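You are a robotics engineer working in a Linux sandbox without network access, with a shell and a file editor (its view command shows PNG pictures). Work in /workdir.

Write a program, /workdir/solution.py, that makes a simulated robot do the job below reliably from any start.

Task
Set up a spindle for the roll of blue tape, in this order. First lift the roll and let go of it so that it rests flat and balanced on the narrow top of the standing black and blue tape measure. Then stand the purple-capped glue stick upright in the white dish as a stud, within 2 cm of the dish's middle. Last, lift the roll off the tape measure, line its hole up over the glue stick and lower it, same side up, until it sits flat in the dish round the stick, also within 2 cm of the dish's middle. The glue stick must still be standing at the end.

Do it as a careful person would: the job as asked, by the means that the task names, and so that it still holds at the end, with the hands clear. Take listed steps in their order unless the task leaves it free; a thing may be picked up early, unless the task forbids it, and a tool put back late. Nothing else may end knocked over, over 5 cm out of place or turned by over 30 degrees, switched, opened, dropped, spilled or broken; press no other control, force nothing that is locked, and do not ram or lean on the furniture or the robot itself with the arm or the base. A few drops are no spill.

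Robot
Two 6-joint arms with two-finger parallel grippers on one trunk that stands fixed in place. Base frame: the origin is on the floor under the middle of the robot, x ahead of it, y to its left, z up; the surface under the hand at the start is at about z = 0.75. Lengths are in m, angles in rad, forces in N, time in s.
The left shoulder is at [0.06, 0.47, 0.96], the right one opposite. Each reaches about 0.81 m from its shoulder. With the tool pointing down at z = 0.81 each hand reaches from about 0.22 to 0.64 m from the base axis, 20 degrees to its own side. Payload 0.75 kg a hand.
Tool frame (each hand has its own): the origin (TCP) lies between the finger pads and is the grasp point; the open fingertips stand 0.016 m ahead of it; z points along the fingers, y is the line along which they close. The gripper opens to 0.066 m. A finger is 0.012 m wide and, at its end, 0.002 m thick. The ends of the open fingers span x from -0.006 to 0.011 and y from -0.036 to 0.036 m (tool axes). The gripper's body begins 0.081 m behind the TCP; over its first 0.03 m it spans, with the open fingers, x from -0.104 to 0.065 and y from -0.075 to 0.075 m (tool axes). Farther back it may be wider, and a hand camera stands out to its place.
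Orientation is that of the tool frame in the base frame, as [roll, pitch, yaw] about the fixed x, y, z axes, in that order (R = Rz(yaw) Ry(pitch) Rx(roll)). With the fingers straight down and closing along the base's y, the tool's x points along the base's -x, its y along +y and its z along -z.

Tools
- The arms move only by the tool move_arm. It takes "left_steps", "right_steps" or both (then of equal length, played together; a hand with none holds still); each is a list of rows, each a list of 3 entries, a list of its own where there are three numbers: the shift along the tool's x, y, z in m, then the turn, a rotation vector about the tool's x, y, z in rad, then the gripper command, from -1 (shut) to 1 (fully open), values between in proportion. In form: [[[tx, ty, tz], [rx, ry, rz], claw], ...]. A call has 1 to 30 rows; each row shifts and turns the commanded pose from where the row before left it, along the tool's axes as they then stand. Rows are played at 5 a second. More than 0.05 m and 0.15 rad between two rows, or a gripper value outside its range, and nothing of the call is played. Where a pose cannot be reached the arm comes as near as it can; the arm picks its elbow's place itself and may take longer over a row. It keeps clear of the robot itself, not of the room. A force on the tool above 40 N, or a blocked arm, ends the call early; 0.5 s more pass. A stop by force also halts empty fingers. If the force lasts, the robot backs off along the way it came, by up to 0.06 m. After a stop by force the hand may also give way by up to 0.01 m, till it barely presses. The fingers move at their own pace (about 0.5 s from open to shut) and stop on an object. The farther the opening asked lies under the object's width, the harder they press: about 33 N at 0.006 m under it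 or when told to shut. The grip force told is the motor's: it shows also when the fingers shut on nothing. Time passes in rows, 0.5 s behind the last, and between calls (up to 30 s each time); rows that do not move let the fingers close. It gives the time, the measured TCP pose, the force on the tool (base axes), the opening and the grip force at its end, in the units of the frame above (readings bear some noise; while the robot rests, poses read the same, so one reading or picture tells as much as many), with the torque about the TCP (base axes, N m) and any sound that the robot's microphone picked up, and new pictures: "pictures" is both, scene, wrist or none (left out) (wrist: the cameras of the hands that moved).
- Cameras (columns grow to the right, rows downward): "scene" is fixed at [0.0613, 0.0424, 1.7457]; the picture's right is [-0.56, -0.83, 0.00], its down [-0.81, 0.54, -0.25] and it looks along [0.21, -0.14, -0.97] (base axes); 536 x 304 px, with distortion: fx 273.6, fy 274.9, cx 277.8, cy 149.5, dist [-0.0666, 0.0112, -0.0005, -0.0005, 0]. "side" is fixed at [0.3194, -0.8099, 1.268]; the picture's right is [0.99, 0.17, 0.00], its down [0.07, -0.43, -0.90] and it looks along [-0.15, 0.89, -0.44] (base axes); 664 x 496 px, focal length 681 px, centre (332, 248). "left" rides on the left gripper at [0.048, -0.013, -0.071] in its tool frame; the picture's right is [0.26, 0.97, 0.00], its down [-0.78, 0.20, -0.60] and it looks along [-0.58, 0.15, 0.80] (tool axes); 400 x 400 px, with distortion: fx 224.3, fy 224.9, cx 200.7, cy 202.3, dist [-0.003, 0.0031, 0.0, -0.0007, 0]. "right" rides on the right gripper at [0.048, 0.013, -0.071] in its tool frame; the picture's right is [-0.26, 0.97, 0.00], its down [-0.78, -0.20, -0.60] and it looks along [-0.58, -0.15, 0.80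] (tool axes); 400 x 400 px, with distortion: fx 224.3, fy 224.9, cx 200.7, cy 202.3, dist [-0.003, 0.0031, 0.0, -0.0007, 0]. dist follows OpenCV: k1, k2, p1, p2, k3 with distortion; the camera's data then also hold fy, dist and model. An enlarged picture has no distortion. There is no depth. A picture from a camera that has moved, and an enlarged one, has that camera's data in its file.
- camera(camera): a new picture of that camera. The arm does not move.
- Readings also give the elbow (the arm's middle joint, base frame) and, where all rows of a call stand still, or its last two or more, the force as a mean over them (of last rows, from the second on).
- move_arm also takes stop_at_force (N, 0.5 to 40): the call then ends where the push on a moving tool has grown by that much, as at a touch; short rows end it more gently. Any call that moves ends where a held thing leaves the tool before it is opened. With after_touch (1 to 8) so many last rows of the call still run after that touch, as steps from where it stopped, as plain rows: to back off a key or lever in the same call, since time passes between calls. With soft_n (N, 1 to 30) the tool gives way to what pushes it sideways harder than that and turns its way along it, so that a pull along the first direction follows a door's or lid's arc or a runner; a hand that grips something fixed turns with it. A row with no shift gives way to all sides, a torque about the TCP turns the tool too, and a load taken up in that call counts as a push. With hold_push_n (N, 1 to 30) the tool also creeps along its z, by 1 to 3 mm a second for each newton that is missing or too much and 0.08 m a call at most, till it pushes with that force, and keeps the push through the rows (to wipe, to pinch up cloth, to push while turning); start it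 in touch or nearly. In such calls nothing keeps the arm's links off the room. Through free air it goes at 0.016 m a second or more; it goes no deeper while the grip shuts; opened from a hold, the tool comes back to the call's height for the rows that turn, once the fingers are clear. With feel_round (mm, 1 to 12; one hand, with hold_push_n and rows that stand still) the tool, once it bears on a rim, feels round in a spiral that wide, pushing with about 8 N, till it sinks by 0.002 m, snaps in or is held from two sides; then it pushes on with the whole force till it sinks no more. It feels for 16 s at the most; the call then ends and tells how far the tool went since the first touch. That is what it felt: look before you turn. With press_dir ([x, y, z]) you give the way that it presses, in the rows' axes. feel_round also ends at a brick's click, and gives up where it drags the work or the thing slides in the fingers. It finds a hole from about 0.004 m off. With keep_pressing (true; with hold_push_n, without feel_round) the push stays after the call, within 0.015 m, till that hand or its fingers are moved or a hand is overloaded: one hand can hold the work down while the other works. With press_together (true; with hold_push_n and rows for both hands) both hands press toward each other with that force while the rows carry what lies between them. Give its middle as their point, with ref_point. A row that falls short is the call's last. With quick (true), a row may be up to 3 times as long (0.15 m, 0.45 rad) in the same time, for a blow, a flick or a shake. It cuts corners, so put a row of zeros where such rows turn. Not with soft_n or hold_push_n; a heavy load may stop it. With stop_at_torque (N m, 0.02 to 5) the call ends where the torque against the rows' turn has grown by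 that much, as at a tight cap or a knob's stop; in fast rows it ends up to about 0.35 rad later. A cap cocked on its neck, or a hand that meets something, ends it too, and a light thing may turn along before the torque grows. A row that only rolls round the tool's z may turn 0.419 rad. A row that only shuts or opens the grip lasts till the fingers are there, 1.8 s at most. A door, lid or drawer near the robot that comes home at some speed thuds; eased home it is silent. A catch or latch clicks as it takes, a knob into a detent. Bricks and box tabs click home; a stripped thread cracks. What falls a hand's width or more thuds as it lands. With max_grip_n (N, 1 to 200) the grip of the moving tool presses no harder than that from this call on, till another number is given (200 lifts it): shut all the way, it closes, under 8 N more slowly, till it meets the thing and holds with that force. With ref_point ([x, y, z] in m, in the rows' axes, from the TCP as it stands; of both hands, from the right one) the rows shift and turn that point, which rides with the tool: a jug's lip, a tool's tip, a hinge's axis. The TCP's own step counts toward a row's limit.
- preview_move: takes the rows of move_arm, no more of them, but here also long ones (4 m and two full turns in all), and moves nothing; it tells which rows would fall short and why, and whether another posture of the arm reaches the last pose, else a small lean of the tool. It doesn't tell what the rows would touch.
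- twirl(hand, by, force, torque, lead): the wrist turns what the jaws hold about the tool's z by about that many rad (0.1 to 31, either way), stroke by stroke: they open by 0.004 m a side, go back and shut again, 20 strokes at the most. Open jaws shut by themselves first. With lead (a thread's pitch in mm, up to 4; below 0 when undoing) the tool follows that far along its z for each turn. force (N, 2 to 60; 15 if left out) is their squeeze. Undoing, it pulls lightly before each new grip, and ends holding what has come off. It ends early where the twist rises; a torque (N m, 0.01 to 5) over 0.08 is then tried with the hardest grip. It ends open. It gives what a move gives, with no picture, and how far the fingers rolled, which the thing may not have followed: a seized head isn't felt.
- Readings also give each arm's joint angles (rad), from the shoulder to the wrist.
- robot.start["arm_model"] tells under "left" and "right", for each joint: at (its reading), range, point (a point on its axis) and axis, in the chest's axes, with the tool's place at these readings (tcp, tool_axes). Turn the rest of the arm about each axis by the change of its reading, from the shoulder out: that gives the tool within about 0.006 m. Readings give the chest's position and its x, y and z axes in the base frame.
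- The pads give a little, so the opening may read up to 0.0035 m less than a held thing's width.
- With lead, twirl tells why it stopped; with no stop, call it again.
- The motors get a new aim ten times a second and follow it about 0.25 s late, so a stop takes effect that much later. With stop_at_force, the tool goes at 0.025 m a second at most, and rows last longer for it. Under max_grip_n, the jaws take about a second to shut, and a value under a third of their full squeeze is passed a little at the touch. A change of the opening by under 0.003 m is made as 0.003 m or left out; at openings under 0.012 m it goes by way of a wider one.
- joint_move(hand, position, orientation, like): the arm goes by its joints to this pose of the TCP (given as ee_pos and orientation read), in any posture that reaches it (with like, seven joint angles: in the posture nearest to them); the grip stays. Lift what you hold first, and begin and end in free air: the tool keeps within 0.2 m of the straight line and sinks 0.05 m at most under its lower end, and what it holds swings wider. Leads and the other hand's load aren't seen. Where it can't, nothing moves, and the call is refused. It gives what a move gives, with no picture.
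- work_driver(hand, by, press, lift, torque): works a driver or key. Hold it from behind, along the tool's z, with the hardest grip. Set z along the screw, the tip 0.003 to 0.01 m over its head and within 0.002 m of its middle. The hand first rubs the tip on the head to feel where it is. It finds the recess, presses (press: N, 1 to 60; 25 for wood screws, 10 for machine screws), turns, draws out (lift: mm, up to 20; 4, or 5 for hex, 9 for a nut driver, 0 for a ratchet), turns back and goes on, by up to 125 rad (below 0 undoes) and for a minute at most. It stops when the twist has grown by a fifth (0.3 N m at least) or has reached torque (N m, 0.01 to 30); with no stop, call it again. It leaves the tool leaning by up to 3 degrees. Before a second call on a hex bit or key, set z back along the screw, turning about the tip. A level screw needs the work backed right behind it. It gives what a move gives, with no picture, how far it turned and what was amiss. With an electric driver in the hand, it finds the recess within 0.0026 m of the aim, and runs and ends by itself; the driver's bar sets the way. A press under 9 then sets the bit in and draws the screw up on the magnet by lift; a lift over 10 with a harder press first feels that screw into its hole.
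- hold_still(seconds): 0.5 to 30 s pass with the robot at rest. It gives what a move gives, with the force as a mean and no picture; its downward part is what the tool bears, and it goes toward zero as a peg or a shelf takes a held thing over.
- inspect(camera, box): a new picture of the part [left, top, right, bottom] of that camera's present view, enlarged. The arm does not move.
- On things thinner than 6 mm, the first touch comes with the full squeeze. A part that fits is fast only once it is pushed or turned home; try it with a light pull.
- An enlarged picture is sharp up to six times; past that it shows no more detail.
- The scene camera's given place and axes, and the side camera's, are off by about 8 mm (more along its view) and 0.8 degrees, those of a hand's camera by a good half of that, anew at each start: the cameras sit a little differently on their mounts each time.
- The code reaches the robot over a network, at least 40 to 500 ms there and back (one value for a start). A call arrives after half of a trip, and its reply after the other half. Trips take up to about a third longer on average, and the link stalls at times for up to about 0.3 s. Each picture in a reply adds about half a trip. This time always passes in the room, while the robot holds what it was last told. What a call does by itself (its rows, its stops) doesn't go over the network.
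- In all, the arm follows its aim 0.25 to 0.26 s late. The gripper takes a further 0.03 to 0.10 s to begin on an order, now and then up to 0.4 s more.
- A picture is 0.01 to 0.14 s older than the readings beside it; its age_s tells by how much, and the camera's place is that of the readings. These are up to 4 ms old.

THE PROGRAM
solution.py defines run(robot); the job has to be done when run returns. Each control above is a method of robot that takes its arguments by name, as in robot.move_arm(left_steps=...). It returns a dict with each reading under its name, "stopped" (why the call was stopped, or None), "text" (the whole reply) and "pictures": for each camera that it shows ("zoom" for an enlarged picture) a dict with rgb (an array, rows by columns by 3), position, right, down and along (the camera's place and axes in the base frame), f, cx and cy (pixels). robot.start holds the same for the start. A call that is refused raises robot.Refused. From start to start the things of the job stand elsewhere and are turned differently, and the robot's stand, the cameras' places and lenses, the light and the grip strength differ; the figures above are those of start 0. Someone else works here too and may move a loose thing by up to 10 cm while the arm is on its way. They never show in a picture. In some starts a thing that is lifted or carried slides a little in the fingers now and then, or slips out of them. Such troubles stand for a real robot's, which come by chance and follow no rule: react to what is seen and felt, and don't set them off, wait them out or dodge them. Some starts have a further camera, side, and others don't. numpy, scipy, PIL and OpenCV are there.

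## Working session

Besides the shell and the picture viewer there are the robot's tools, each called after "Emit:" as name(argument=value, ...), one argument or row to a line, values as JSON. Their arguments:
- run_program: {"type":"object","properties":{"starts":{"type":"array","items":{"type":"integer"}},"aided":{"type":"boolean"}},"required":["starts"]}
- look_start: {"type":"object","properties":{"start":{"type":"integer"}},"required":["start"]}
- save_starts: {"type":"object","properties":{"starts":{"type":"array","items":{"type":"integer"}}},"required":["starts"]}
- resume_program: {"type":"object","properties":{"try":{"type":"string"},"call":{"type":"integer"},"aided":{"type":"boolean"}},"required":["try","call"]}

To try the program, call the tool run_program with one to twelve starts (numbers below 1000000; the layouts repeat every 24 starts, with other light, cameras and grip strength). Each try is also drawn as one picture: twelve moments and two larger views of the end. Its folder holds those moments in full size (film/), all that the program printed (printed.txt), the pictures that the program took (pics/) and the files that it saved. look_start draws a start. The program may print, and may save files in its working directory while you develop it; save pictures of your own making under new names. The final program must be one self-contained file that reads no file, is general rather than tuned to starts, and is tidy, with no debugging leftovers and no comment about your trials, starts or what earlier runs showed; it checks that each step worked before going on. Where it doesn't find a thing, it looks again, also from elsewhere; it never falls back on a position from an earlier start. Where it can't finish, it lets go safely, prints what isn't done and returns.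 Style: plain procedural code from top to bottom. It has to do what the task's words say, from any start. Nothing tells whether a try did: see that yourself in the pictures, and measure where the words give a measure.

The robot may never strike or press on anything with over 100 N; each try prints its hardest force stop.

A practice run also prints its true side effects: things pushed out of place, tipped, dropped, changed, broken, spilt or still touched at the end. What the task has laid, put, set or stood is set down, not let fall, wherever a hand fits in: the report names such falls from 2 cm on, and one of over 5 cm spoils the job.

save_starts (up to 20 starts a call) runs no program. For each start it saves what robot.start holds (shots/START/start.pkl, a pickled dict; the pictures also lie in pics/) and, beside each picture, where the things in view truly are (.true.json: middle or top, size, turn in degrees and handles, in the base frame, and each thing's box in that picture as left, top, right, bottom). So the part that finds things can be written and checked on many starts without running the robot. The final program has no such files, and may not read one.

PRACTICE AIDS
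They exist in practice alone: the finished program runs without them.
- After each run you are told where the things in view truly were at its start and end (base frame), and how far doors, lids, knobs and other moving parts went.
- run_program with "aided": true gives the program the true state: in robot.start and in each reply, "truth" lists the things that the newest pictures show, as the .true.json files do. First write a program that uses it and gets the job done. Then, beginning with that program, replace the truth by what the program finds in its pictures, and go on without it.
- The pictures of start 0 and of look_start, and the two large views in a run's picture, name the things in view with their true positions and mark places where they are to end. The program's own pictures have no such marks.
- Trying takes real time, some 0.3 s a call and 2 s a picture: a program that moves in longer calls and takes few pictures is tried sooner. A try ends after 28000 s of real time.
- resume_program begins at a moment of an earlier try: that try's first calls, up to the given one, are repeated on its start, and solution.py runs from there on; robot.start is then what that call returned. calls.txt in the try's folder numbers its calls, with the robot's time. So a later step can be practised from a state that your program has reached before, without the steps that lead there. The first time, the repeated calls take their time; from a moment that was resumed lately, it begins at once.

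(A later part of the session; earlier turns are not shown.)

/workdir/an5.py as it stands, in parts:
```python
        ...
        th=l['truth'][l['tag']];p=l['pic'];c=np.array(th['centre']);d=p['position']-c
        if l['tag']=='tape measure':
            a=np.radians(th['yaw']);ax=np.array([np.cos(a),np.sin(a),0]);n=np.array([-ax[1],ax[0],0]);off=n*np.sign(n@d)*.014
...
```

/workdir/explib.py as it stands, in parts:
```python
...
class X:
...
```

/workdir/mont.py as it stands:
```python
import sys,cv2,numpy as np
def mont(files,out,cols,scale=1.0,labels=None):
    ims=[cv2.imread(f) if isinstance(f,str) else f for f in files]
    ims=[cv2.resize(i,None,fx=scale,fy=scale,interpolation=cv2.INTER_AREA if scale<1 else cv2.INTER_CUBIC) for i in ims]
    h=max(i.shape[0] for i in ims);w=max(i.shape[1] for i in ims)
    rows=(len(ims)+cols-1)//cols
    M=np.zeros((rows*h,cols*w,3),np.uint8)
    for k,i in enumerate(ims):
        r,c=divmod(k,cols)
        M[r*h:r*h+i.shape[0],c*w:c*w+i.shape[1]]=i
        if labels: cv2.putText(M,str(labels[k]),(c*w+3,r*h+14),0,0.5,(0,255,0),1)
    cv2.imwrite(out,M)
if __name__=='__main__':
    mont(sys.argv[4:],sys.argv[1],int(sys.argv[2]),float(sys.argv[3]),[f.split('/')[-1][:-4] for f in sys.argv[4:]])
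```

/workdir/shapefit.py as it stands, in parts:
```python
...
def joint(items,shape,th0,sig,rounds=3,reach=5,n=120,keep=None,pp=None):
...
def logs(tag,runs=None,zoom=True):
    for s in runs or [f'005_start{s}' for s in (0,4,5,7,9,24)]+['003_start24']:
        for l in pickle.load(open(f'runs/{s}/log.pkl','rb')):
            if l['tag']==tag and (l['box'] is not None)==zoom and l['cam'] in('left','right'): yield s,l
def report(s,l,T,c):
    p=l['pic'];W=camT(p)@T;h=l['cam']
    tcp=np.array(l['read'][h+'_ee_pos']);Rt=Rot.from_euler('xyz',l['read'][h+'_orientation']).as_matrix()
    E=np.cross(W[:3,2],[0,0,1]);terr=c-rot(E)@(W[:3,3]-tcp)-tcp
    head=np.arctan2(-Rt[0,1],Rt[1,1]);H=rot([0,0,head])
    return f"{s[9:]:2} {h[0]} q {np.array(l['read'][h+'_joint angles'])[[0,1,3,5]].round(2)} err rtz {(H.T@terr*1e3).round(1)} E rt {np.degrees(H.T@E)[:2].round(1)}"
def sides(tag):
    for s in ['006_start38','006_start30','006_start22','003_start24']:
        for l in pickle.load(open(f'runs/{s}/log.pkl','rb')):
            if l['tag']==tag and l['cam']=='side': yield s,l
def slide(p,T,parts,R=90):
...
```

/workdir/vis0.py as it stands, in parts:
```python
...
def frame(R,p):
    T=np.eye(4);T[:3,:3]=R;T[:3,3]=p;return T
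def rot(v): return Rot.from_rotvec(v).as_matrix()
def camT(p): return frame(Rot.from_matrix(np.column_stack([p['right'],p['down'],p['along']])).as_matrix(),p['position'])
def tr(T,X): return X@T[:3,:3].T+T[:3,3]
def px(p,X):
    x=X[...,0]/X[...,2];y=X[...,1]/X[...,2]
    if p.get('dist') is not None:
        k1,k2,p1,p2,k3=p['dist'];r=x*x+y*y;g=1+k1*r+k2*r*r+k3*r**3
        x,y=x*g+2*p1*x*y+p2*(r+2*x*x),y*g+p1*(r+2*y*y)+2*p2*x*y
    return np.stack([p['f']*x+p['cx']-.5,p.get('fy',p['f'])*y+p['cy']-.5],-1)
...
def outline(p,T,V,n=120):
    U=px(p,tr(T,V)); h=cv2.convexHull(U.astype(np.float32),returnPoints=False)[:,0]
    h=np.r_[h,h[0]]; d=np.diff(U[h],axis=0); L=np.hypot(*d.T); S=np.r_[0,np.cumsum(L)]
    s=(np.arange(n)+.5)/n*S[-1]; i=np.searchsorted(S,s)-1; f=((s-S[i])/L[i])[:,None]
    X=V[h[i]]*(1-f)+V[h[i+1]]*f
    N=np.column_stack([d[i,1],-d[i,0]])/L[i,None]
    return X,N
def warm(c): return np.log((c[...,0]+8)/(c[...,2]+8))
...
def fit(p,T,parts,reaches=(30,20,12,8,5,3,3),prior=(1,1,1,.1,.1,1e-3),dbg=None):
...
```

View /workdir/v/a.png

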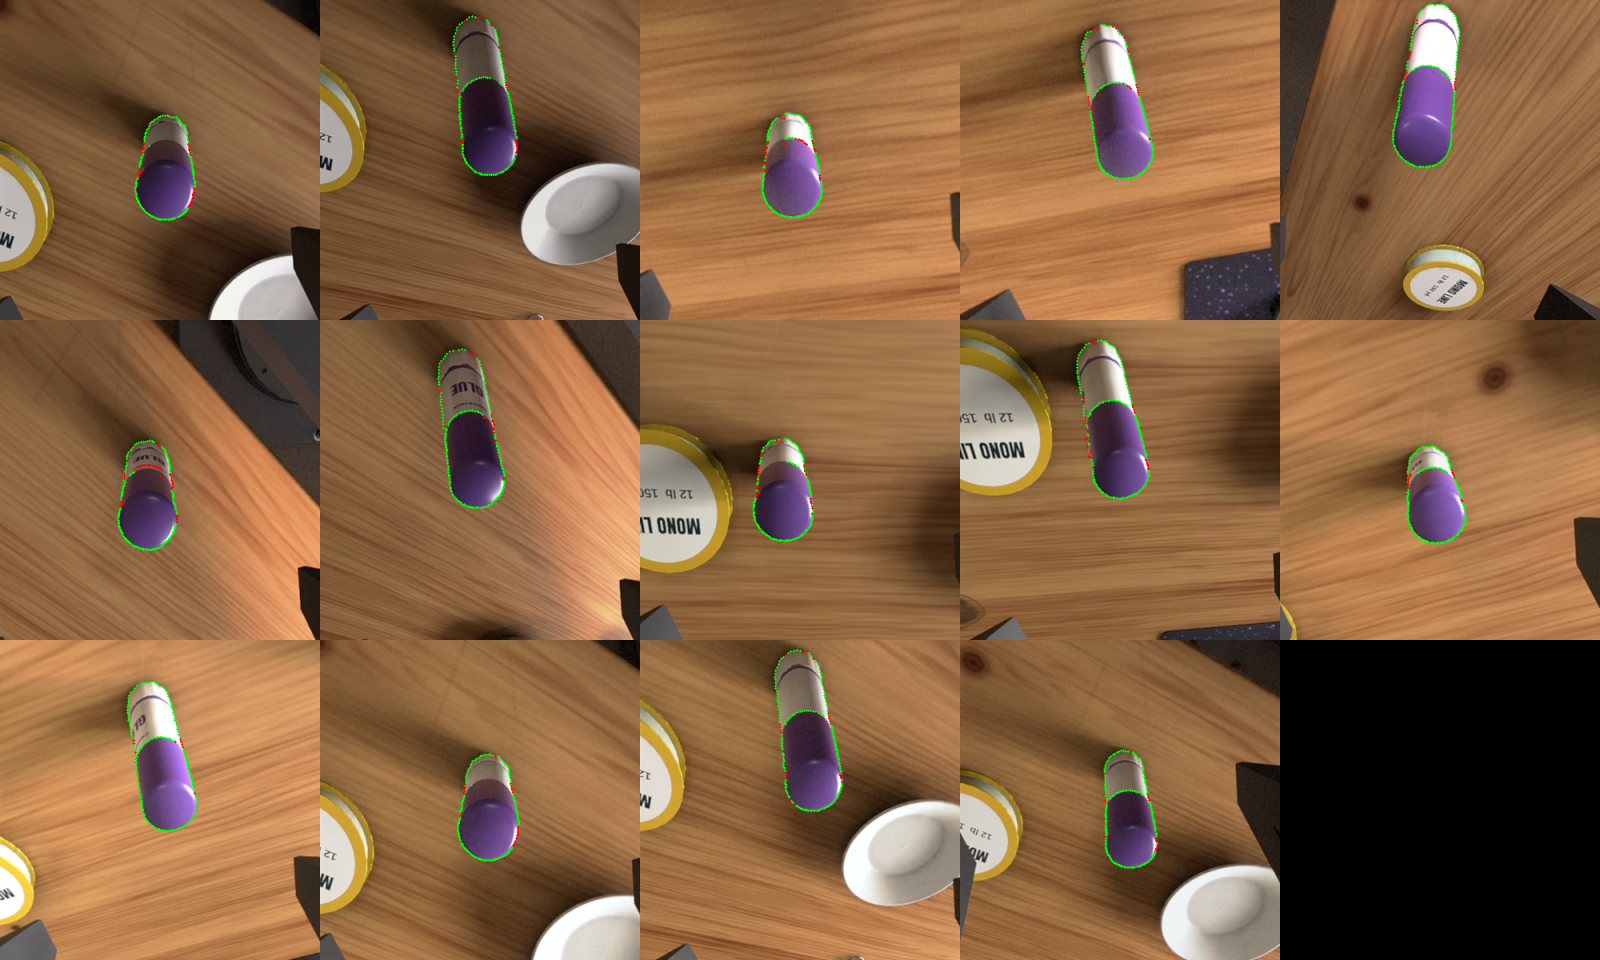

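```bash
cd /workdir; cat > sf_tm.py <<'E'
from shapefit import *
P0=np.array([(-32.8,0),(-35.9,4.2),(-35.6,29),(-33.2,43.6),(-28.8,51.3),(-21,59.1),(-12.1,63.5),(-2.1,65.1),(7.9,64.2),(16.8,60.7),(24.6,53.6),(30.1,44.7),(34.6,31.3),(35.9,6.9),(33.4,0)])
cen=np.array([-1.7,33.]);D=P0-cen;D/=np.linalg.norm(D,axis=1)[:,None]
S0=np.array([(13,63),(14.5,66.8),(22,63.5),(29,56.5),(27,53.5)])
def shape(t,ex=None):
    P=P0+D*t[:15,None];P[[0,14],1]=0
    hw,dr,dyp,dym,dx,dz,sw=t[15:22];S=S0+t[22:32].reshape(5,2)
    body=np.concatenate([np.column_stack([P[:,0],np.full(15,y),P[:,1]]) for y in(-hw,hw)])
    a=np.arange(32)*np.pi/16
    disc=np.concatenate([np.column_stack([dx+dr*np.cos(a),np.full(32,y),dz+dr*np.sin(a)]) for y in(-dym,dyp)])
    sl=np.concatenate([np.column_stack([S[:,0],np.full(5,y),S[:,1]]) for y in(-sw,sw)])
    z=np.array([0,0,33.])
    return [((np.r_[body,disc]-z)*1e-3,1),((sl-z)*1e-3,1)]
th0=np.r_[np.zeros(15),13,26.5,15,15,-1.7,33,6,np.zeros(10)];items=[];meta=[]
for s,l in list(logs('tape measure'))+list(sides('tape measure')):
    p=l['pic'];t=l['truth'][l['tag']];c=np.array(t['centre']);T=np.linalg.inv(camT(p))@frame(rot([0,0,np.radians(t['yaw'])]),c)
    T=slide(p,T,shape(th0))
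    T,r,I=fit(p,T,shape(th0),reaches=(14,12,8,8,5,5,3),prior=(1,1,.1,.1,.1,.3));items.append([p,T,None]);meta.append((s,l,c))
th,dbg,R=joint(items,shape,th0,np.r_[np.full(15,.6),1,.5,1,1,.5,.5,1,np.full(10,1.5)],pp=[.1]*6,rounds=4)
print((P0+D*th[:15,None]).round(1).tolist(),(S0+th[22:].reshape(5,2)).round(1).tolist())
for (s,l,c),it,r in zip(meta,items,R):
    W=camT(it[0])@it[1]
    if l['cam']!='side':print(report(s,l,it[1],c),np.median(abs(r)).round(2),len(r),'yaw',round((np.degrees(np.arctan2(W[1,0],W[0,0]))-l['truth'][l['tag']]['yaw']+180)%360-180,1))
mont(dbg[:-4:2][:15],'v/a.png',5,0.9)
E
python3 sf_tm.py
```

```text
round 0 [-0.03 -0.24  0.02 -0.08  0.22 -0.29 -0.68  0.28  0.72  0.39  0.15  0.32 -0.37 -0.39 -0.27 13.63 26.66 15.02 15.21 -1.73 32.98  6.07  0.1  -0.19  0.12 -0.48  0.87 -0.69
 -0.29 -0.76 -0.75 -0.2 ] med 1.165
round 1 [ 0.03 -0.21  0.06  0.06  0.46 -0.52 -0.86  0.06  0.51  0.73  0.87  0.19 -0.52 -0.54 -0.32 14.11 26.54 14.83 15.58 -1.73 32.99  6.17  0.08 -0.31  0.29 -0.62  1.63 -1.36
 -0.33 -1.32 -1.22 -0.15] med 1.081
round 2 [-0.03 -0.19  0.09  0.16  0.55 -0.56 -0.91 -0.03  0.36  0.81  1.4   0.09 -0.68 -0.79 -0.33 14.25 26.63 16.35 15.2  -1.68 32.94  6.22 -0.06 -0.44  0.55 -0.83  1.97 -1.82
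 -0.52 -1.72 -1.73 -0.05] med 1.011
round 3 [-0.08 -0.22  0.09  0.15  0.56 -0.6  -0.92 -0.06  0.34  0.81  1.5   0.12 -0.72 -0.82 -0.41 14.3  26.77 16.52 15.32 -1.79 33.27  6.29 -0.1  -0.53  0.79 -1.    2.09 -2.01
 -0.56 -1.94 -1.99  0.11] med 0.981
sd [0.52 0.31 0.25 0.24 0.24 0.24 0.24 0.25 0.25 0.25 0.25 0.24 0.23 0.28 0.47 0.1  0.47 0.22 0.29 0.49 0.46 0.05 0.23 0.26 0.32 0.28 0.34 0.32 0.24 0.27 0.31 0.29]
[[-32.7, 0.1], [-35.7, 4.3], [-35.7, 29.0], [-33.3, 43.6], [-29.3, 51.6], [-20.6, 58.6], [-11.8, 62.6], [-2.1, 65.0], [8.0, 64.5], [17.3, 61.4], [25.8, 54.5], [30.2, 44.7], [33.9, 31.3], [35.2, 7.4], [33.1, 0.3]] [[12.9, 62.5], [15.3, 65.8], [24.1, 61.5], [28.4, 54.6], [25.0, 53.6]]
0  l q [0.76 0.03 1.96 1.14] err rtz [-7.3 -1.8  1.9] E rt [-2.6  0.4] 1.57 240 yaw -0.4
0  l q [0.75 0.13 2.07 0.92] err rtz [-7.6 -0.5  2.3] E rt [-2.9  0. ] 1.3 240 yaw -1.5
0  l q [ 0.75 -0.29  2.38  0.59] err rtz [-7.9  0.3 -3.1] E rt [-1.8  0.3] 0.78 239 yaw -0.2
0  l q [ 0.75 -0.1   2.46  0.3 ] err rtz [-14.3   5.   -4.7] E rt [-3.  -3.2] 1.19 237 yaw -0.2
4  l q [1.02 0.28 1.69 1.18] err rtz [-0.8 -0.7 -5.9] E rt [-4.4 -1.8] 0.91 240 yaw -1.2
4  l q [1.02 0.36 1.78 0.99] err rtz [ 0.8 -1.6 -5.2] E rt [-3.8 -1.5] 0.89 239 yaw -1.8
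4  l q [ 1.02 -0.02  2.15  0.56] err rtz [ 2.3  2.3 -4.4] E rt [-3.  -1.4] 1.13 222 yaw -1.9
4  l q [1.03 0.14 2.21 0.32] err rtz [ 4.7  2.8 -4.3] E rt [-2.1 -0.8] 1.03 239 yaw -2.2
4  r q [1.2  0.56 1.25 0.88] err rtz [-5.1 -6.2  0.9] E rt [ 2.8 -2.4] 0.65 225 yaw 2.2
4  r q [1.2  0.67 1.28 0.74] err rtz [-1.6 -5.8  2.1] E rt [ 2.8 -1.9] 0.75 240 yaw 1.1
5  l q [0.34 0.18 1.77 1.19] err rtz [ 0.5  7.1 -1.7] E rt [ 0.5 -1.8] 1.25 240 yaw -0.8
5  l q [0.34 0.28 1.87 0.98] err rtz [ 2.9  5.  -1.5] E rt [ 1.1 -1. ] 1.53 240 yaw -1.8
5  l q [ 0.34 -0.11  2.22  0.59] err rtz [ 1.8  4.1 -0.4] E rt [ 1.  -1.6] 0.89 220 yaw 0.2
5  l q [0.34 0.05 2.29 0.34] err rtz [2.4 2.8 1.3] E rt [ 1.1 -1.3] 0.68 237 yaw 1.1
7  l q [0.78 0.35 1.56 0.77] err rtz [ 8.1 -4.7 -7.5] E rt [2.2 0.5] 0.98 209 yaw 3.0
7  l q [0.78 0.48 1.59 0.6 ] err rtz [ 4.2 -3.8 -8. ] E rt [ 2.9 -1.8] 0.91 240 yaw 3.7
9  l q [ 0.66 -0.45  2.44  1.14] err rtz [ 7.7 -3.3 -1.6] E rt [0.6 0.1] 1.13 224 yaw 7.6
9  l q [ 0.66 -0.3   2.58  0.84] err rtz [10.  -2.7  0.1] E rt [-0.5  3.2] 1.15 225 yaw 5.8
9  l q [ 0.65 -0.94  2.75  0.86] err rtz [ -2.  -11.1   3.5] E rt [ 4.4 -3. ] 1.42 199 yaw -0.8
9  l q [ 0.66 -0.66  2.91  0.43] err rtz [ 0.5 -9.9  3.1] E rt [ 5.  -3.8] 0.6 196 yaw 3.2
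24 l q [0.76 0.04 1.97 1.14] err rtz [-11.3   6.    0. ] E rt [-1.9  0.9] 1.47 240 yaw -3.7
24 l q [0.75 0.14 2.07 0.91] err rtz [-9.3  6.  -0.7] E rt [-1.9  0.8] 1.07 240 yaw -0.5
24 l q [ 0.75 -0.29  2.38  0.59] err rtz [-8.4  6.8 -6.3] E rt [-1.1  1. ] 0.57 240 yaw -0.1
24 l q [ 0.76 -0.09  2.46  0.31] err rtz [-9.3  8.9 -4.8] E rt [-1.1  0.7] 0.59 240 yaw -0.4
24 l q [0.76 0.02 2.1  1.03] err rtz [-9.9  5.3 -0.6] E rt [-2.2  0.7] 0.81 240 yaw -0.3
24 l q [1.1  0.08 2.13 0.92] err rtz [-7.9 20.9 11.8] E rt [-7.8  4.8] 2.42 142 yaw 9.3
24 l q [ 0.58 -0.15  2.42  0.87] err rtz [-13.4   4.3  -5.9] E rt [-3.5 -2.4] 0.69 240 yaw 1.2
```

View /workdir/v/a.png

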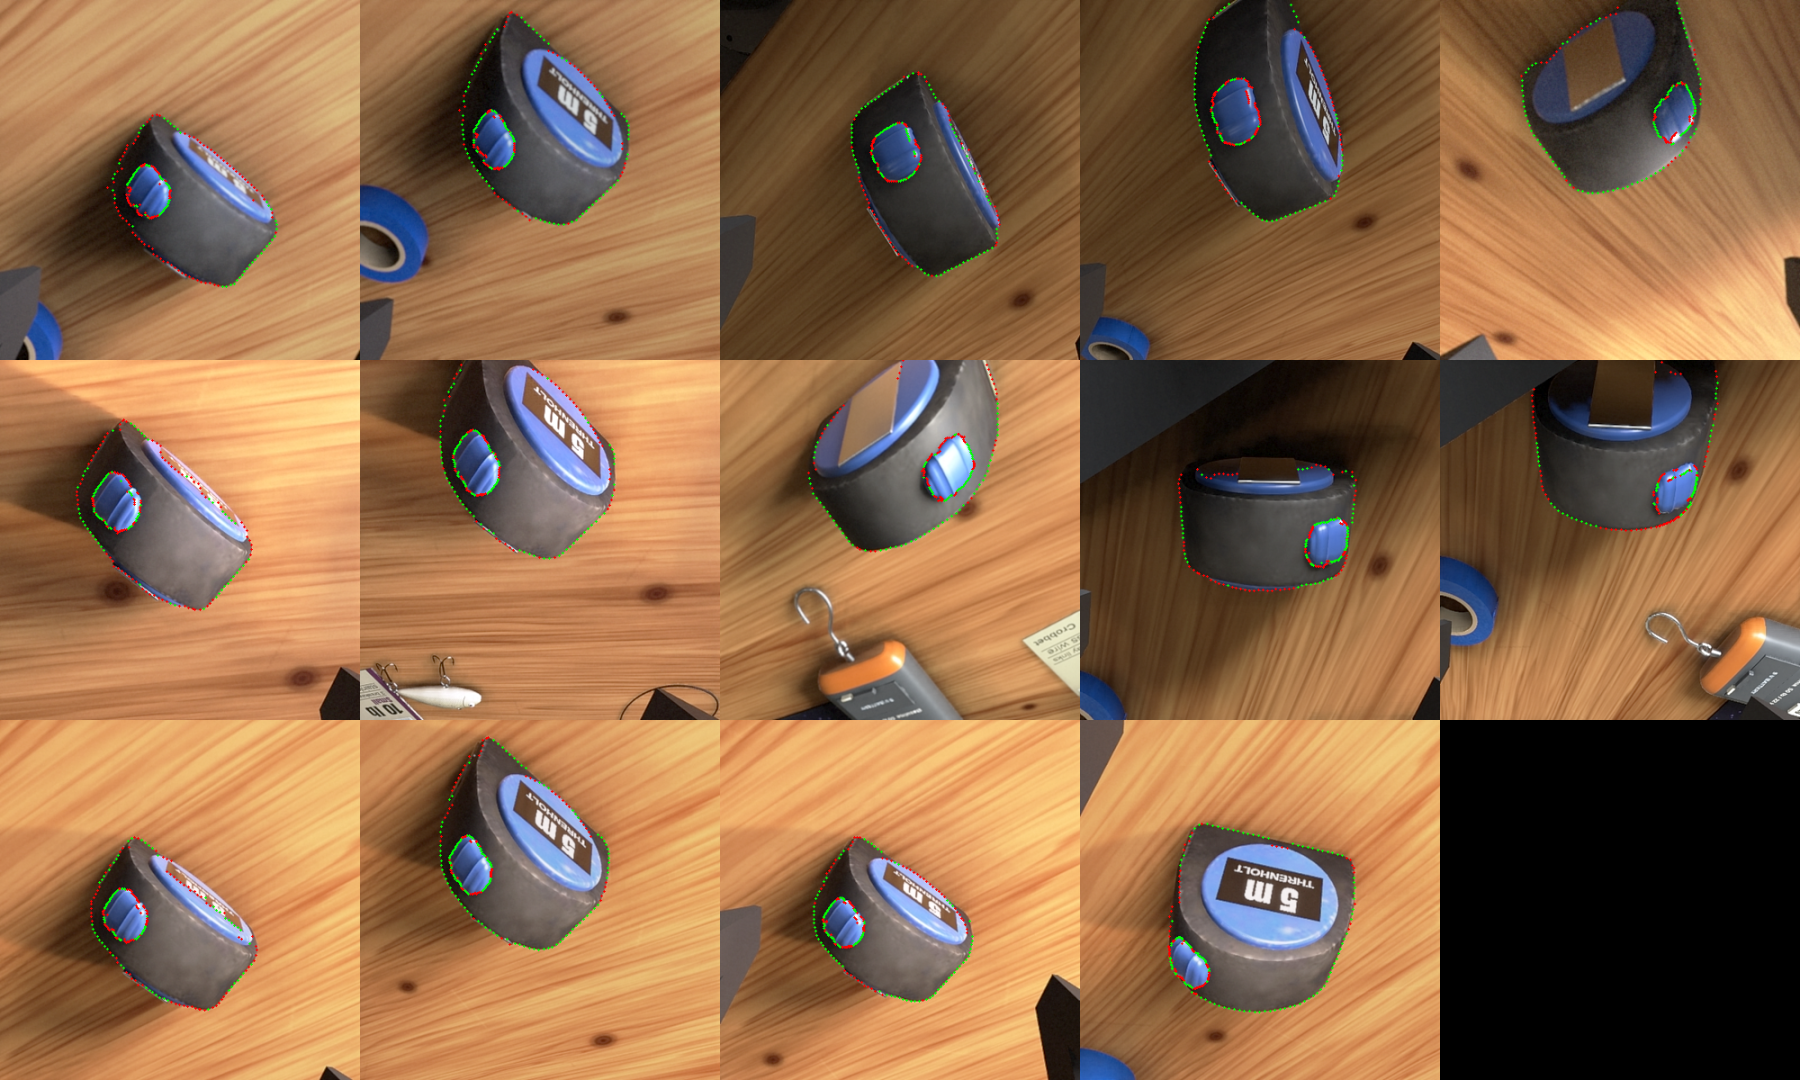

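```bash
cd /workdir; cat > sf_fing.py <<'E'
from shapefit import *
def shape(t,g):
    out=[]
    for s in(-1,1):
        V=np.array([(t[0],0,16),(t[1],0,16),(t[0],t[2],16),(t[1],t[2],16),(t[3],t[4],-14),(t[5],t[4],-14),(t[6],t[7],-14),(t[5],t[7],-14)])*1e-3
        V[:,1]=s*(V[:,1]+g/2);out.append((V,1))
    return out
th0=np.array([6,-6,2,14,0,-14,14,10.]);items=[];meta=[]
keep=lambda j,X,N,T,U,p:X[:,2]>-.002
for s,l in logs('fingers'):
    p=l['pic'];h=l['cam'];g=l['read'][h+'_finger_gap']
    Tt=frame(Rot.from_euler('xyz',l['read'][h+'_orientation']).as_matrix(),l['read'][h+'_ee_pos'])
    T=np.linalg.inv(camT(p))@Tt
    img=cv2.GaussianBlur(p['rgb'].astype(np.float32),(0,0),2);w=np.clip(warm(img),0,1.0)
    best=(-9,)
    XN=[outline(p,T,V,150) for V,_ in shape(th0,g)];X=np.concatenate([a for a,b in XN]);N=np.concatenate([b for a,b in XN]);k=X[:,2]>0.002;X=X[k];N=N[k]
    G=np.stack(np.meshgrid(*[np.arange(-8,8.1,.7)*1e-3]*3),-1).reshape(-1,1,3);U=px(p,tr(T,X)+G)
    f=lambda P:cv2.remap(w,P[...,0].astype(np.float32),P[...,1].astype(np.float32),cv2.INTER_LINEAR,borderMode=cv2.BORDER_REPLICATE)
    sc=(f(U+N*4)-f(U-N*4)).mean(1);T1=T.copy();T1[:3,3]+=G[sc.argmax(),0]
    items.append([p,T1,g]);meta.append((s,h,g,T))
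th,dbg,R=joint(items,shape,th0,[.01,1,1,4,2,4,4,4],rounds=4,n=300,keep=keep,pp=[.1,.1,.1,.001,.001,.001],reach=8)
for (s,h,g,T),it,r in zip(meta,items,R):
    D=np.linalg.inv(it[1])@T
    print(s,h,g,((np.linalg.inv(it[1])[:3,3]-np.linalg.inv(T)[:3,3])*1e3).round(1),np.degrees(Rot.from_matrix(D[:3,:3]).as_rotvec()).round(1),np.median(abs(r)).round(2),len(r))
mont(dbg[:6]+dbg[-6:-3],'v/a.png',3,1)
E
python3 sf_fing.py
```

```text
round 0 [  6.    -3.91   2.08  14.61   2.87 -14.74  12.41  14.08] med 0.37
round 1 [  6.    -3.98   1.75  15.13   2.91 -14.52  11.88  15.25] med 0.169
round 2 [  6.    -4.01   1.65  14.84   2.87 -14.48  11.7   15.52] med 0.143
round 3 [  6.    -4.01   1.63  14.81   2.86 -14.43  11.7   15.5 ] med 0.129
sd [0.01 0.07 0.09 0.16 0.08 0.22 0.14 0.31]
005_start0 left 0.0659 [ 2.7 -4.9 -4.5] [ 0.3 -0.  -0.4] 0.12 209
005_start0 left 0.0331 [ 3.1 -4.9 -5. ] [ 0.2 -0.  -0.3] 0.18 248
005_start0 left 0.013 [ 2.2 -4.7 -2.3] [ 0.1 -0.  -0. ] 0.15 182
005_start0 right 0.0659 [ 1.5  2.5 -5.5] [-0.1  0.   0.2] 0.45 206
005_start0 right 0.0331 [ 0.9  1.7 -3.5] [-0.  0.  0.] 0.16 226
005_start0 right 0.013 [ 0.9  1.7 -3.3] [ 0.1 -0.  -0. ] 0.1 239
005_start4 left 0.0659 [-5.7 -2.5  4.2] [ 0.1 -0.  -0.3] 0.1 188
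005_start4 left 0.0331 [-5.6 -2.9  3.5] [ 0.1 -0.  -0.2] 0.12 246
005_start4 left 0.0129 [-5.  -1.9  4.4] [-0. -0.  0.] 0.07 179
005_start4 right 0.0659 [-5.3 -0.4 -1.4] [-0.  -0.   0.2] 0.15 227
005_start4 right 0.0331 [-5.  -0.3 -1.9] [-0.  -0.   0.1] 0.15 244
005_start4 right 0.0129 [-5.4 -0.3 -0.6] [ 0. -0. -0.] 0.16 241
005_start5 left 0.066 [-5.1  4.5 -2. ] [ 0.  -0.  -0.1] 0.08 199
005_start5 left 0.033 [-5.4  4.4 -2.4] [-0. -0. -0.] 0.09 243
005_start5 left 0.013 [-5.3  4.4 -3.1] [ 0. -0. -0.] 0.1 240
005_start5 right 0.066 [2.5 2.2 1.1] [ 0.1  0.  -0.2] 0.07 241
005_start5 right 0.033 [2.8 2.1 0.4] [ 0.1  0.  -0.1] 0.09 250
005_start5 right 0.013 [2.9 2.3 0.2] [ 0.1  0.  -0.1] 0.13 183
005_start7 left 0.066 [-4.7 -0.6  7.7] [ 0.2 -0.  -0.4] 0.1 222
005_start7 left 0.0329 [-4.6 -0.5  7.5] [ 0. -0. -0.] 0.17 211
005_start7 left 0.0131 [  9.7   3.4 -12.7] [ 0. -0. -0.] 1.63 155
005_start7 right 0.066 [-2.1 -1.9  2.6] [-0.  -0.1 -0. ] 1.99 238
005_start7 right 0.0329 [  3.9   2.2 -12.7] [ 0. -0. -0.] 2.54 239
005_start7 right 0.0131 [-2.1 -1.5 -2.2] [ 0.  0. -0.] 0.06 242
005_start9 left 0.0659 [-5.2  1.1 -2.1] [-0.   0.   0.1] 0.11 210
005_start9 left 0.033 [-5.   1.2 -2.8] [ 0.   0.1 -0. ] 0.09 243
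005_start9 left 0.013 [-4.7  1.1 -2.9] [ 0.  0. -0.] 0.15 241
005_start9 right 0.0659 [-6.4  1.  -3. ] [ 0.1 -0.  -0.1] 0.28 225
005_start9 right 0.033 [-6.4  0.9 -3.6] [ 0.1 -0.  -0.2] 0.12 240
005_start9 right 0.013 [-6.2  0.8 -3.9] [-0. -0. -0.] 0.11 238
005_start24 left 0.0659 [ 4.8  1.5 -2.2] [-0.2  0.1  0.2] 0.11 209
005_start24 left 0.0331 [ 5.1  1.7 -2.6] [-0.1  0.1  0.1] 0.14 250
005_start24 left 0.0129 [ 5.3  1.6 -2.4] [-0.1  0.   0. ] 0.18 247
005_start24 right 0.0659 [-2.7 -0.8  2.7] [0. 0. 0.] 0.12 237
005_start24 right 0.0331 [-2.6 -0.6  1.7] [0. 0. 0.] 0.12 247
005_start24 right 0.0129 [-2.5 -0.6  2.5] [ 0.1  0.  -0. ] 0.12 243
```

View /workdir/v/a.png

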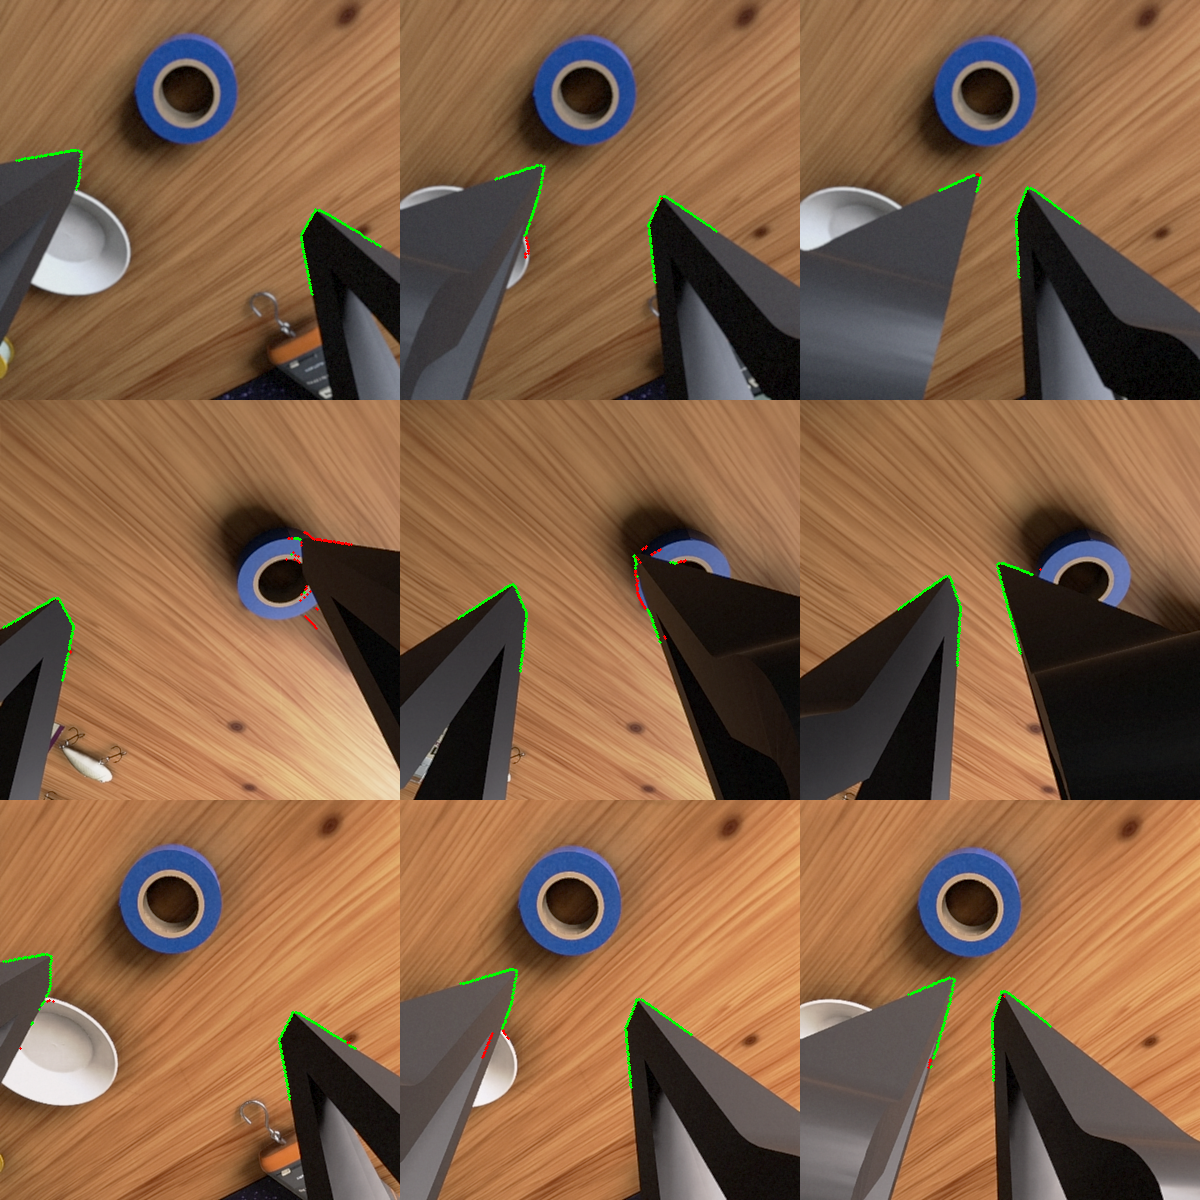

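```bash
cd /workdir; cat > reach.py <<'E'
import json,numpy as np
SH={'L':np.array([0.06,0.47,0.96]),'R':np.array([0.06,-0.47,0.96])}
def lean(h,p,zs,lim=0.59):
    r=np.linalg.norm((np.array(p)-SH[h])[:2])
    for th in range(0,61,1):
        t=np.radians(th)
        if all(np.hypot(r-0.2*np.sin(t),z+0.2*np.cos(t)-0.96)<lim for z in zs): return th
    return 99
for s in range(24):
    t={x['name']:x['centre'] for x in json.load(open(f'shots/{s}/pics/000_scene.true.json'))['things']}
    r,m,g,d=[t[n] for n in ['insulating tape','tape measure','glue stick','trinket dish']]
    f=lambda a,za,b,zb:' '.join(f"{h}:{lean(h,a,za):2d},{lean(h,b,zb):2d}" for h in 'LR')
    print(s,'| roll>tm',f(r,[.77,.86],m,[.84,.89]),'| stick>dish',f(g,[.82,.9],d,[.82,.87]),'| tm>dish',f(m,[.84,.89],d,[.77,.89]))
E
python3 reach.py
```

```text
0 | roll>tm L: 0, 0 R: 0,52 | stick>dish L:99,30 R: 0, 0 | tm>dish L: 0,31 R:52, 0
1 | roll>tm L:20, 0 R: 0,35 | stick>dish L:99,53 R: 0, 0 | tm>dish L: 0,55 R:35, 0
2 | roll>tm L: 5, 0 R: 5,99 | stick>dish L:99,34 R: 0, 0 | tm>dish L: 0,35 R:99, 0
3 | roll>tm L: 4, 0 R: 0,39 | stick>dish L:99,41 R: 0, 0 | tm>dish L: 0,41 R:39, 0
4 | roll>tm L: 5, 0 R: 0,13 | stick>dish L:99,99 R: 0, 0 | tm>dish L: 0,99 R:13, 0
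5 | roll>tm L: 0, 0 R:28,99 | stick>dish L:22, 0 R: 0,31 | tm>dish L: 0, 0 R:99,32
6 | roll>tm L: 0, 0 R: 0,43 | stick>dish L:99, 7 R: 0,12 | tm>dish L: 0, 8 R:43,13
7 | roll>tm L: 0, 0 R:18,28 | stick>dish L:99,46 R: 0, 0 | tm>dish L: 0,47 R:28, 0
8 | roll>tm L: 0, 0 R: 9,56 | stick>dish L:35,34 R: 0, 0 | tm>dish L: 0,35 R:56, 0
9 | roll>tm L: 0, 0 R:32,99 | stick>dish L:32, 0 R: 0, 0 | tm>dish L: 0, 0 R:99, 0
10 | roll>tm L: 1, 0 R: 0, 9 | stick>dish L:99,99 R: 0, 0 | tm>dish L: 0,99 R: 9, 0
11 | roll>tm L: 0, 0 R: 0,24 | stick>dish L:99,59 R: 0, 0 | tm>dish L: 0,99 R:24, 0
12 | roll>tm L:58, 0 R: 0,40 | stick>dish L:99,99 R: 0, 0 | tm>dish L: 0,99 R:40, 0
13 | roll>tm L:10, 0 R:22,99 | stick>dish L:99,99 R: 0, 0 | tm>dish L: 0,99 R:99, 0
14 | roll>tm L: 0, 0 R: 0,25 | stick>dish L:99,53 R: 0, 0 | tm>dish L: 0,54 R:25, 0
15 | roll>tm L:23, 0 R: 0, 0 | stick>dish L:99,99 R: 0, 0 | tm>dish L: 0,99 R: 0, 0
16 | roll>tm L: 0, 0 R:25,46 | stick>dish L:42,19 R: 0, 2 | tm>dish L: 0,20 R:46, 4
17 | roll>tm L: 0, 0 R:99,99 | stick>dish L: 2, 0 R: 0,18 | tm>dish L: 0, 0 R:99,19
18 | roll>tm L: 1, 0 R:29,99 | stick>dish L:99,31 R: 0, 0 | tm>dish L: 0,32 R:99, 0
19 | roll>tm L: 9, 0 R: 0,99 | stick>dish L:40,99 R: 0, 0 | tm>dish L: 0,99 R:99, 0
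20 | roll>tm L: 0, 0 R:99,99 | stick>dish L:32, 0 R: 0,13 | tm>dish L: 0, 0 R:99,14
21 | roll>tm L:21, 0 R:12,23 | stick>dish L:99,33 R: 0, 0 | tm>dish L: 0,34 R:23, 0
22 | roll>tm L: 0, 0 R: 0, 2 | stick>dish L:99,99 R: 0, 0 | tm>dish L: 0,99 R: 2, 0
23 | roll>tm L: 0, 0 R:42,99 | stick>dish L:99, 5 R: 0, 0 | tm>dish L: 0, 7 R:99, 0
```

```bash
cd /workdir; cat > sf_tm.py <<'E'
from shapefit import *
from scipy.interpolate import CubicSpline
ANG=np.radians([0,20,40,60,80,100,120,140,160,180,200])
def shape(t,ex):
    cx,cz=-1.7,33.
    a=np.radians(np.arange(0,201,8));r=CubicSpline(ANG,t[:11])(a)
    P=np.r_[np.column_stack([cx+r*np.cos(a),cz+r*np.sin(a)]),[(t[11],t[12]),(t[13],0),(t[14],0),(t[15],t[16])]]
    hw,dr,dr2,dy,dx,dz=t[17:23]
    body=np.concatenate([np.column_stack([P[:,0],np.full(len(P),y),P[:,1]]) for y in(-hw,hw)])
    b=np.arange(40)*np.pi/20
    disc=lambda s:np.concatenate([np.column_stack([dx+r*np.cos(b),np.full(40,s*y),dz+r*np.sin(b)]) for r,y in((dr,hw),(dr2,dy))])
    sx,sz,sa,L,W,L2,W2,H2,H1=t[23:32];b=np.arange(24)*np.pi/12
    sq=lambda v:np.sign(v)*np.abs(v)**.7
    u=np.array([np.cos(np.radians(sa)),0,-np.sin(np.radians(sa))]);n=np.array([-u[2],0,u[0]])
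    sl=np.concatenate([np.array([sx,0,sz])+h*n+np.outer(l*sq(np.cos(b)),u)+np.outer(w*sq(np.sin(b)),[0,1,0]) for l,w,h in((L,W,H1),(L2,W2,H2))])
    z=np.array([0,0,33.])
    return [((v-z)*1e-3,1) for v in (body,sl,disc(1),disc(-1))]
def inside(p,T,V,U,m=1.5):
    h=cv2.convexHull(px(p,tr(T,V)).astype(np.float32))
    return np.array([cv2.pointPolygonTest(h,(float(u[0]),float(u[1])),True)>-m for u in U])
th0=np.array([35.6,34.5,34.5,34,32.8,31.7,32,33,33.2,33.8,36.2, -35.7,4.3,-32.7,33.1,35.2,7.4, 14,26.7,25.5,16,-1.7,33, 20.5,59,38,9.5,6.5,8,5,3.5,0.]);items=[];meta=[]
def keep(j,X,N,T,U,p):
    P=shape(th0,0);eye=np.linalg.inv(T)[:3,3]
    if j==0: return ~(inside(p,T,P[1][0],U)|inside(p,T,P[2][0],U)|inside(p,T,P[3][0],U))
    if j==1: return np.ones(len(U),bool)
    return np.full(len(U),eye[1]*(1 if j==2 else -1)>.03)
for s,l in list(logs('tape measure'))+list(sides('tape measure')):
    p=l['pic'];t=l['truth'][l['tag']];c=np.array(t['centre']);T=np.linalg.inv(camT(p))@frame(rot([0,0,np.radians(t['yaw'])]),c)
    T=slide(p,T,shape(th0,0))
    T,r,I=fit(p,T,shape(th0,0)[:2],reaches=(14,12,8,8,5,5,3),prior=(1,1,.1,.05,.05,.3));items.append([p,T,None]);meta.append((s,l,c))
sig=np.r_[np.full(11,.7),np.full(6,1),.5,.3,1,1,.2,.2,1,1,5,1,1,2,1.5,1.5,.01]
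th,dbg,R=joint(items,shape,th0,sig,pp=[.1]*6,rounds=6,keep=keep,n=90)
print(th.round(1).tolist())
for (s,l,c),it,r in zip(meta,items,R):
    W=camT(it[0])@it[1]
    if l['cam']!='side':print(report(s,l,it[1],c),np.median(abs(r)).round(2),len(r),'yaw',round((np.degrees(np.arctan2(W[1,0],W[0,0]))-l['truth'][l['tag']]['yaw']+180)%360-180,1))
mont(dbg[1:-4:3][:8],'v/a.png',4,1)
E
python3 sf_tm.py | tail -32
```

```text
Traceback (most recent call last):
  File "/workdir/sf_tm.py", line 29, in <module>
    T=slide(p,T,shape(th0,0))
                ~~~~~^^^^^^^
  File "/workdir/sf_tm.py", line 17, in shape
    return [((v-z)*1e-3,1) for v in (body,sl,disc(1),disc(-1))]
                                             ~~~~^^^
  File "/workdir/sf_tm.py", line 11, in <lambda>
    disc=lambda s:np.concatenate([np.column_stack([dx+r*np.cos(b),np.full(40,s*y),dz+r*np.sin(b)]) for r,y in((dr,hw),(dr2,dy))])
                                  ~~~~~~~~~~~~~~~^^^^^^^^^^^^^^^^^^^^^^^^^^^^^^^^^^^^^^^^^^^^^^^^^
ValueError: all the input array dimensions except for the concatenation axis must match exactly, but along dimension 0, the array at index 0 has size 24 and the array at index 1 has size 40
```

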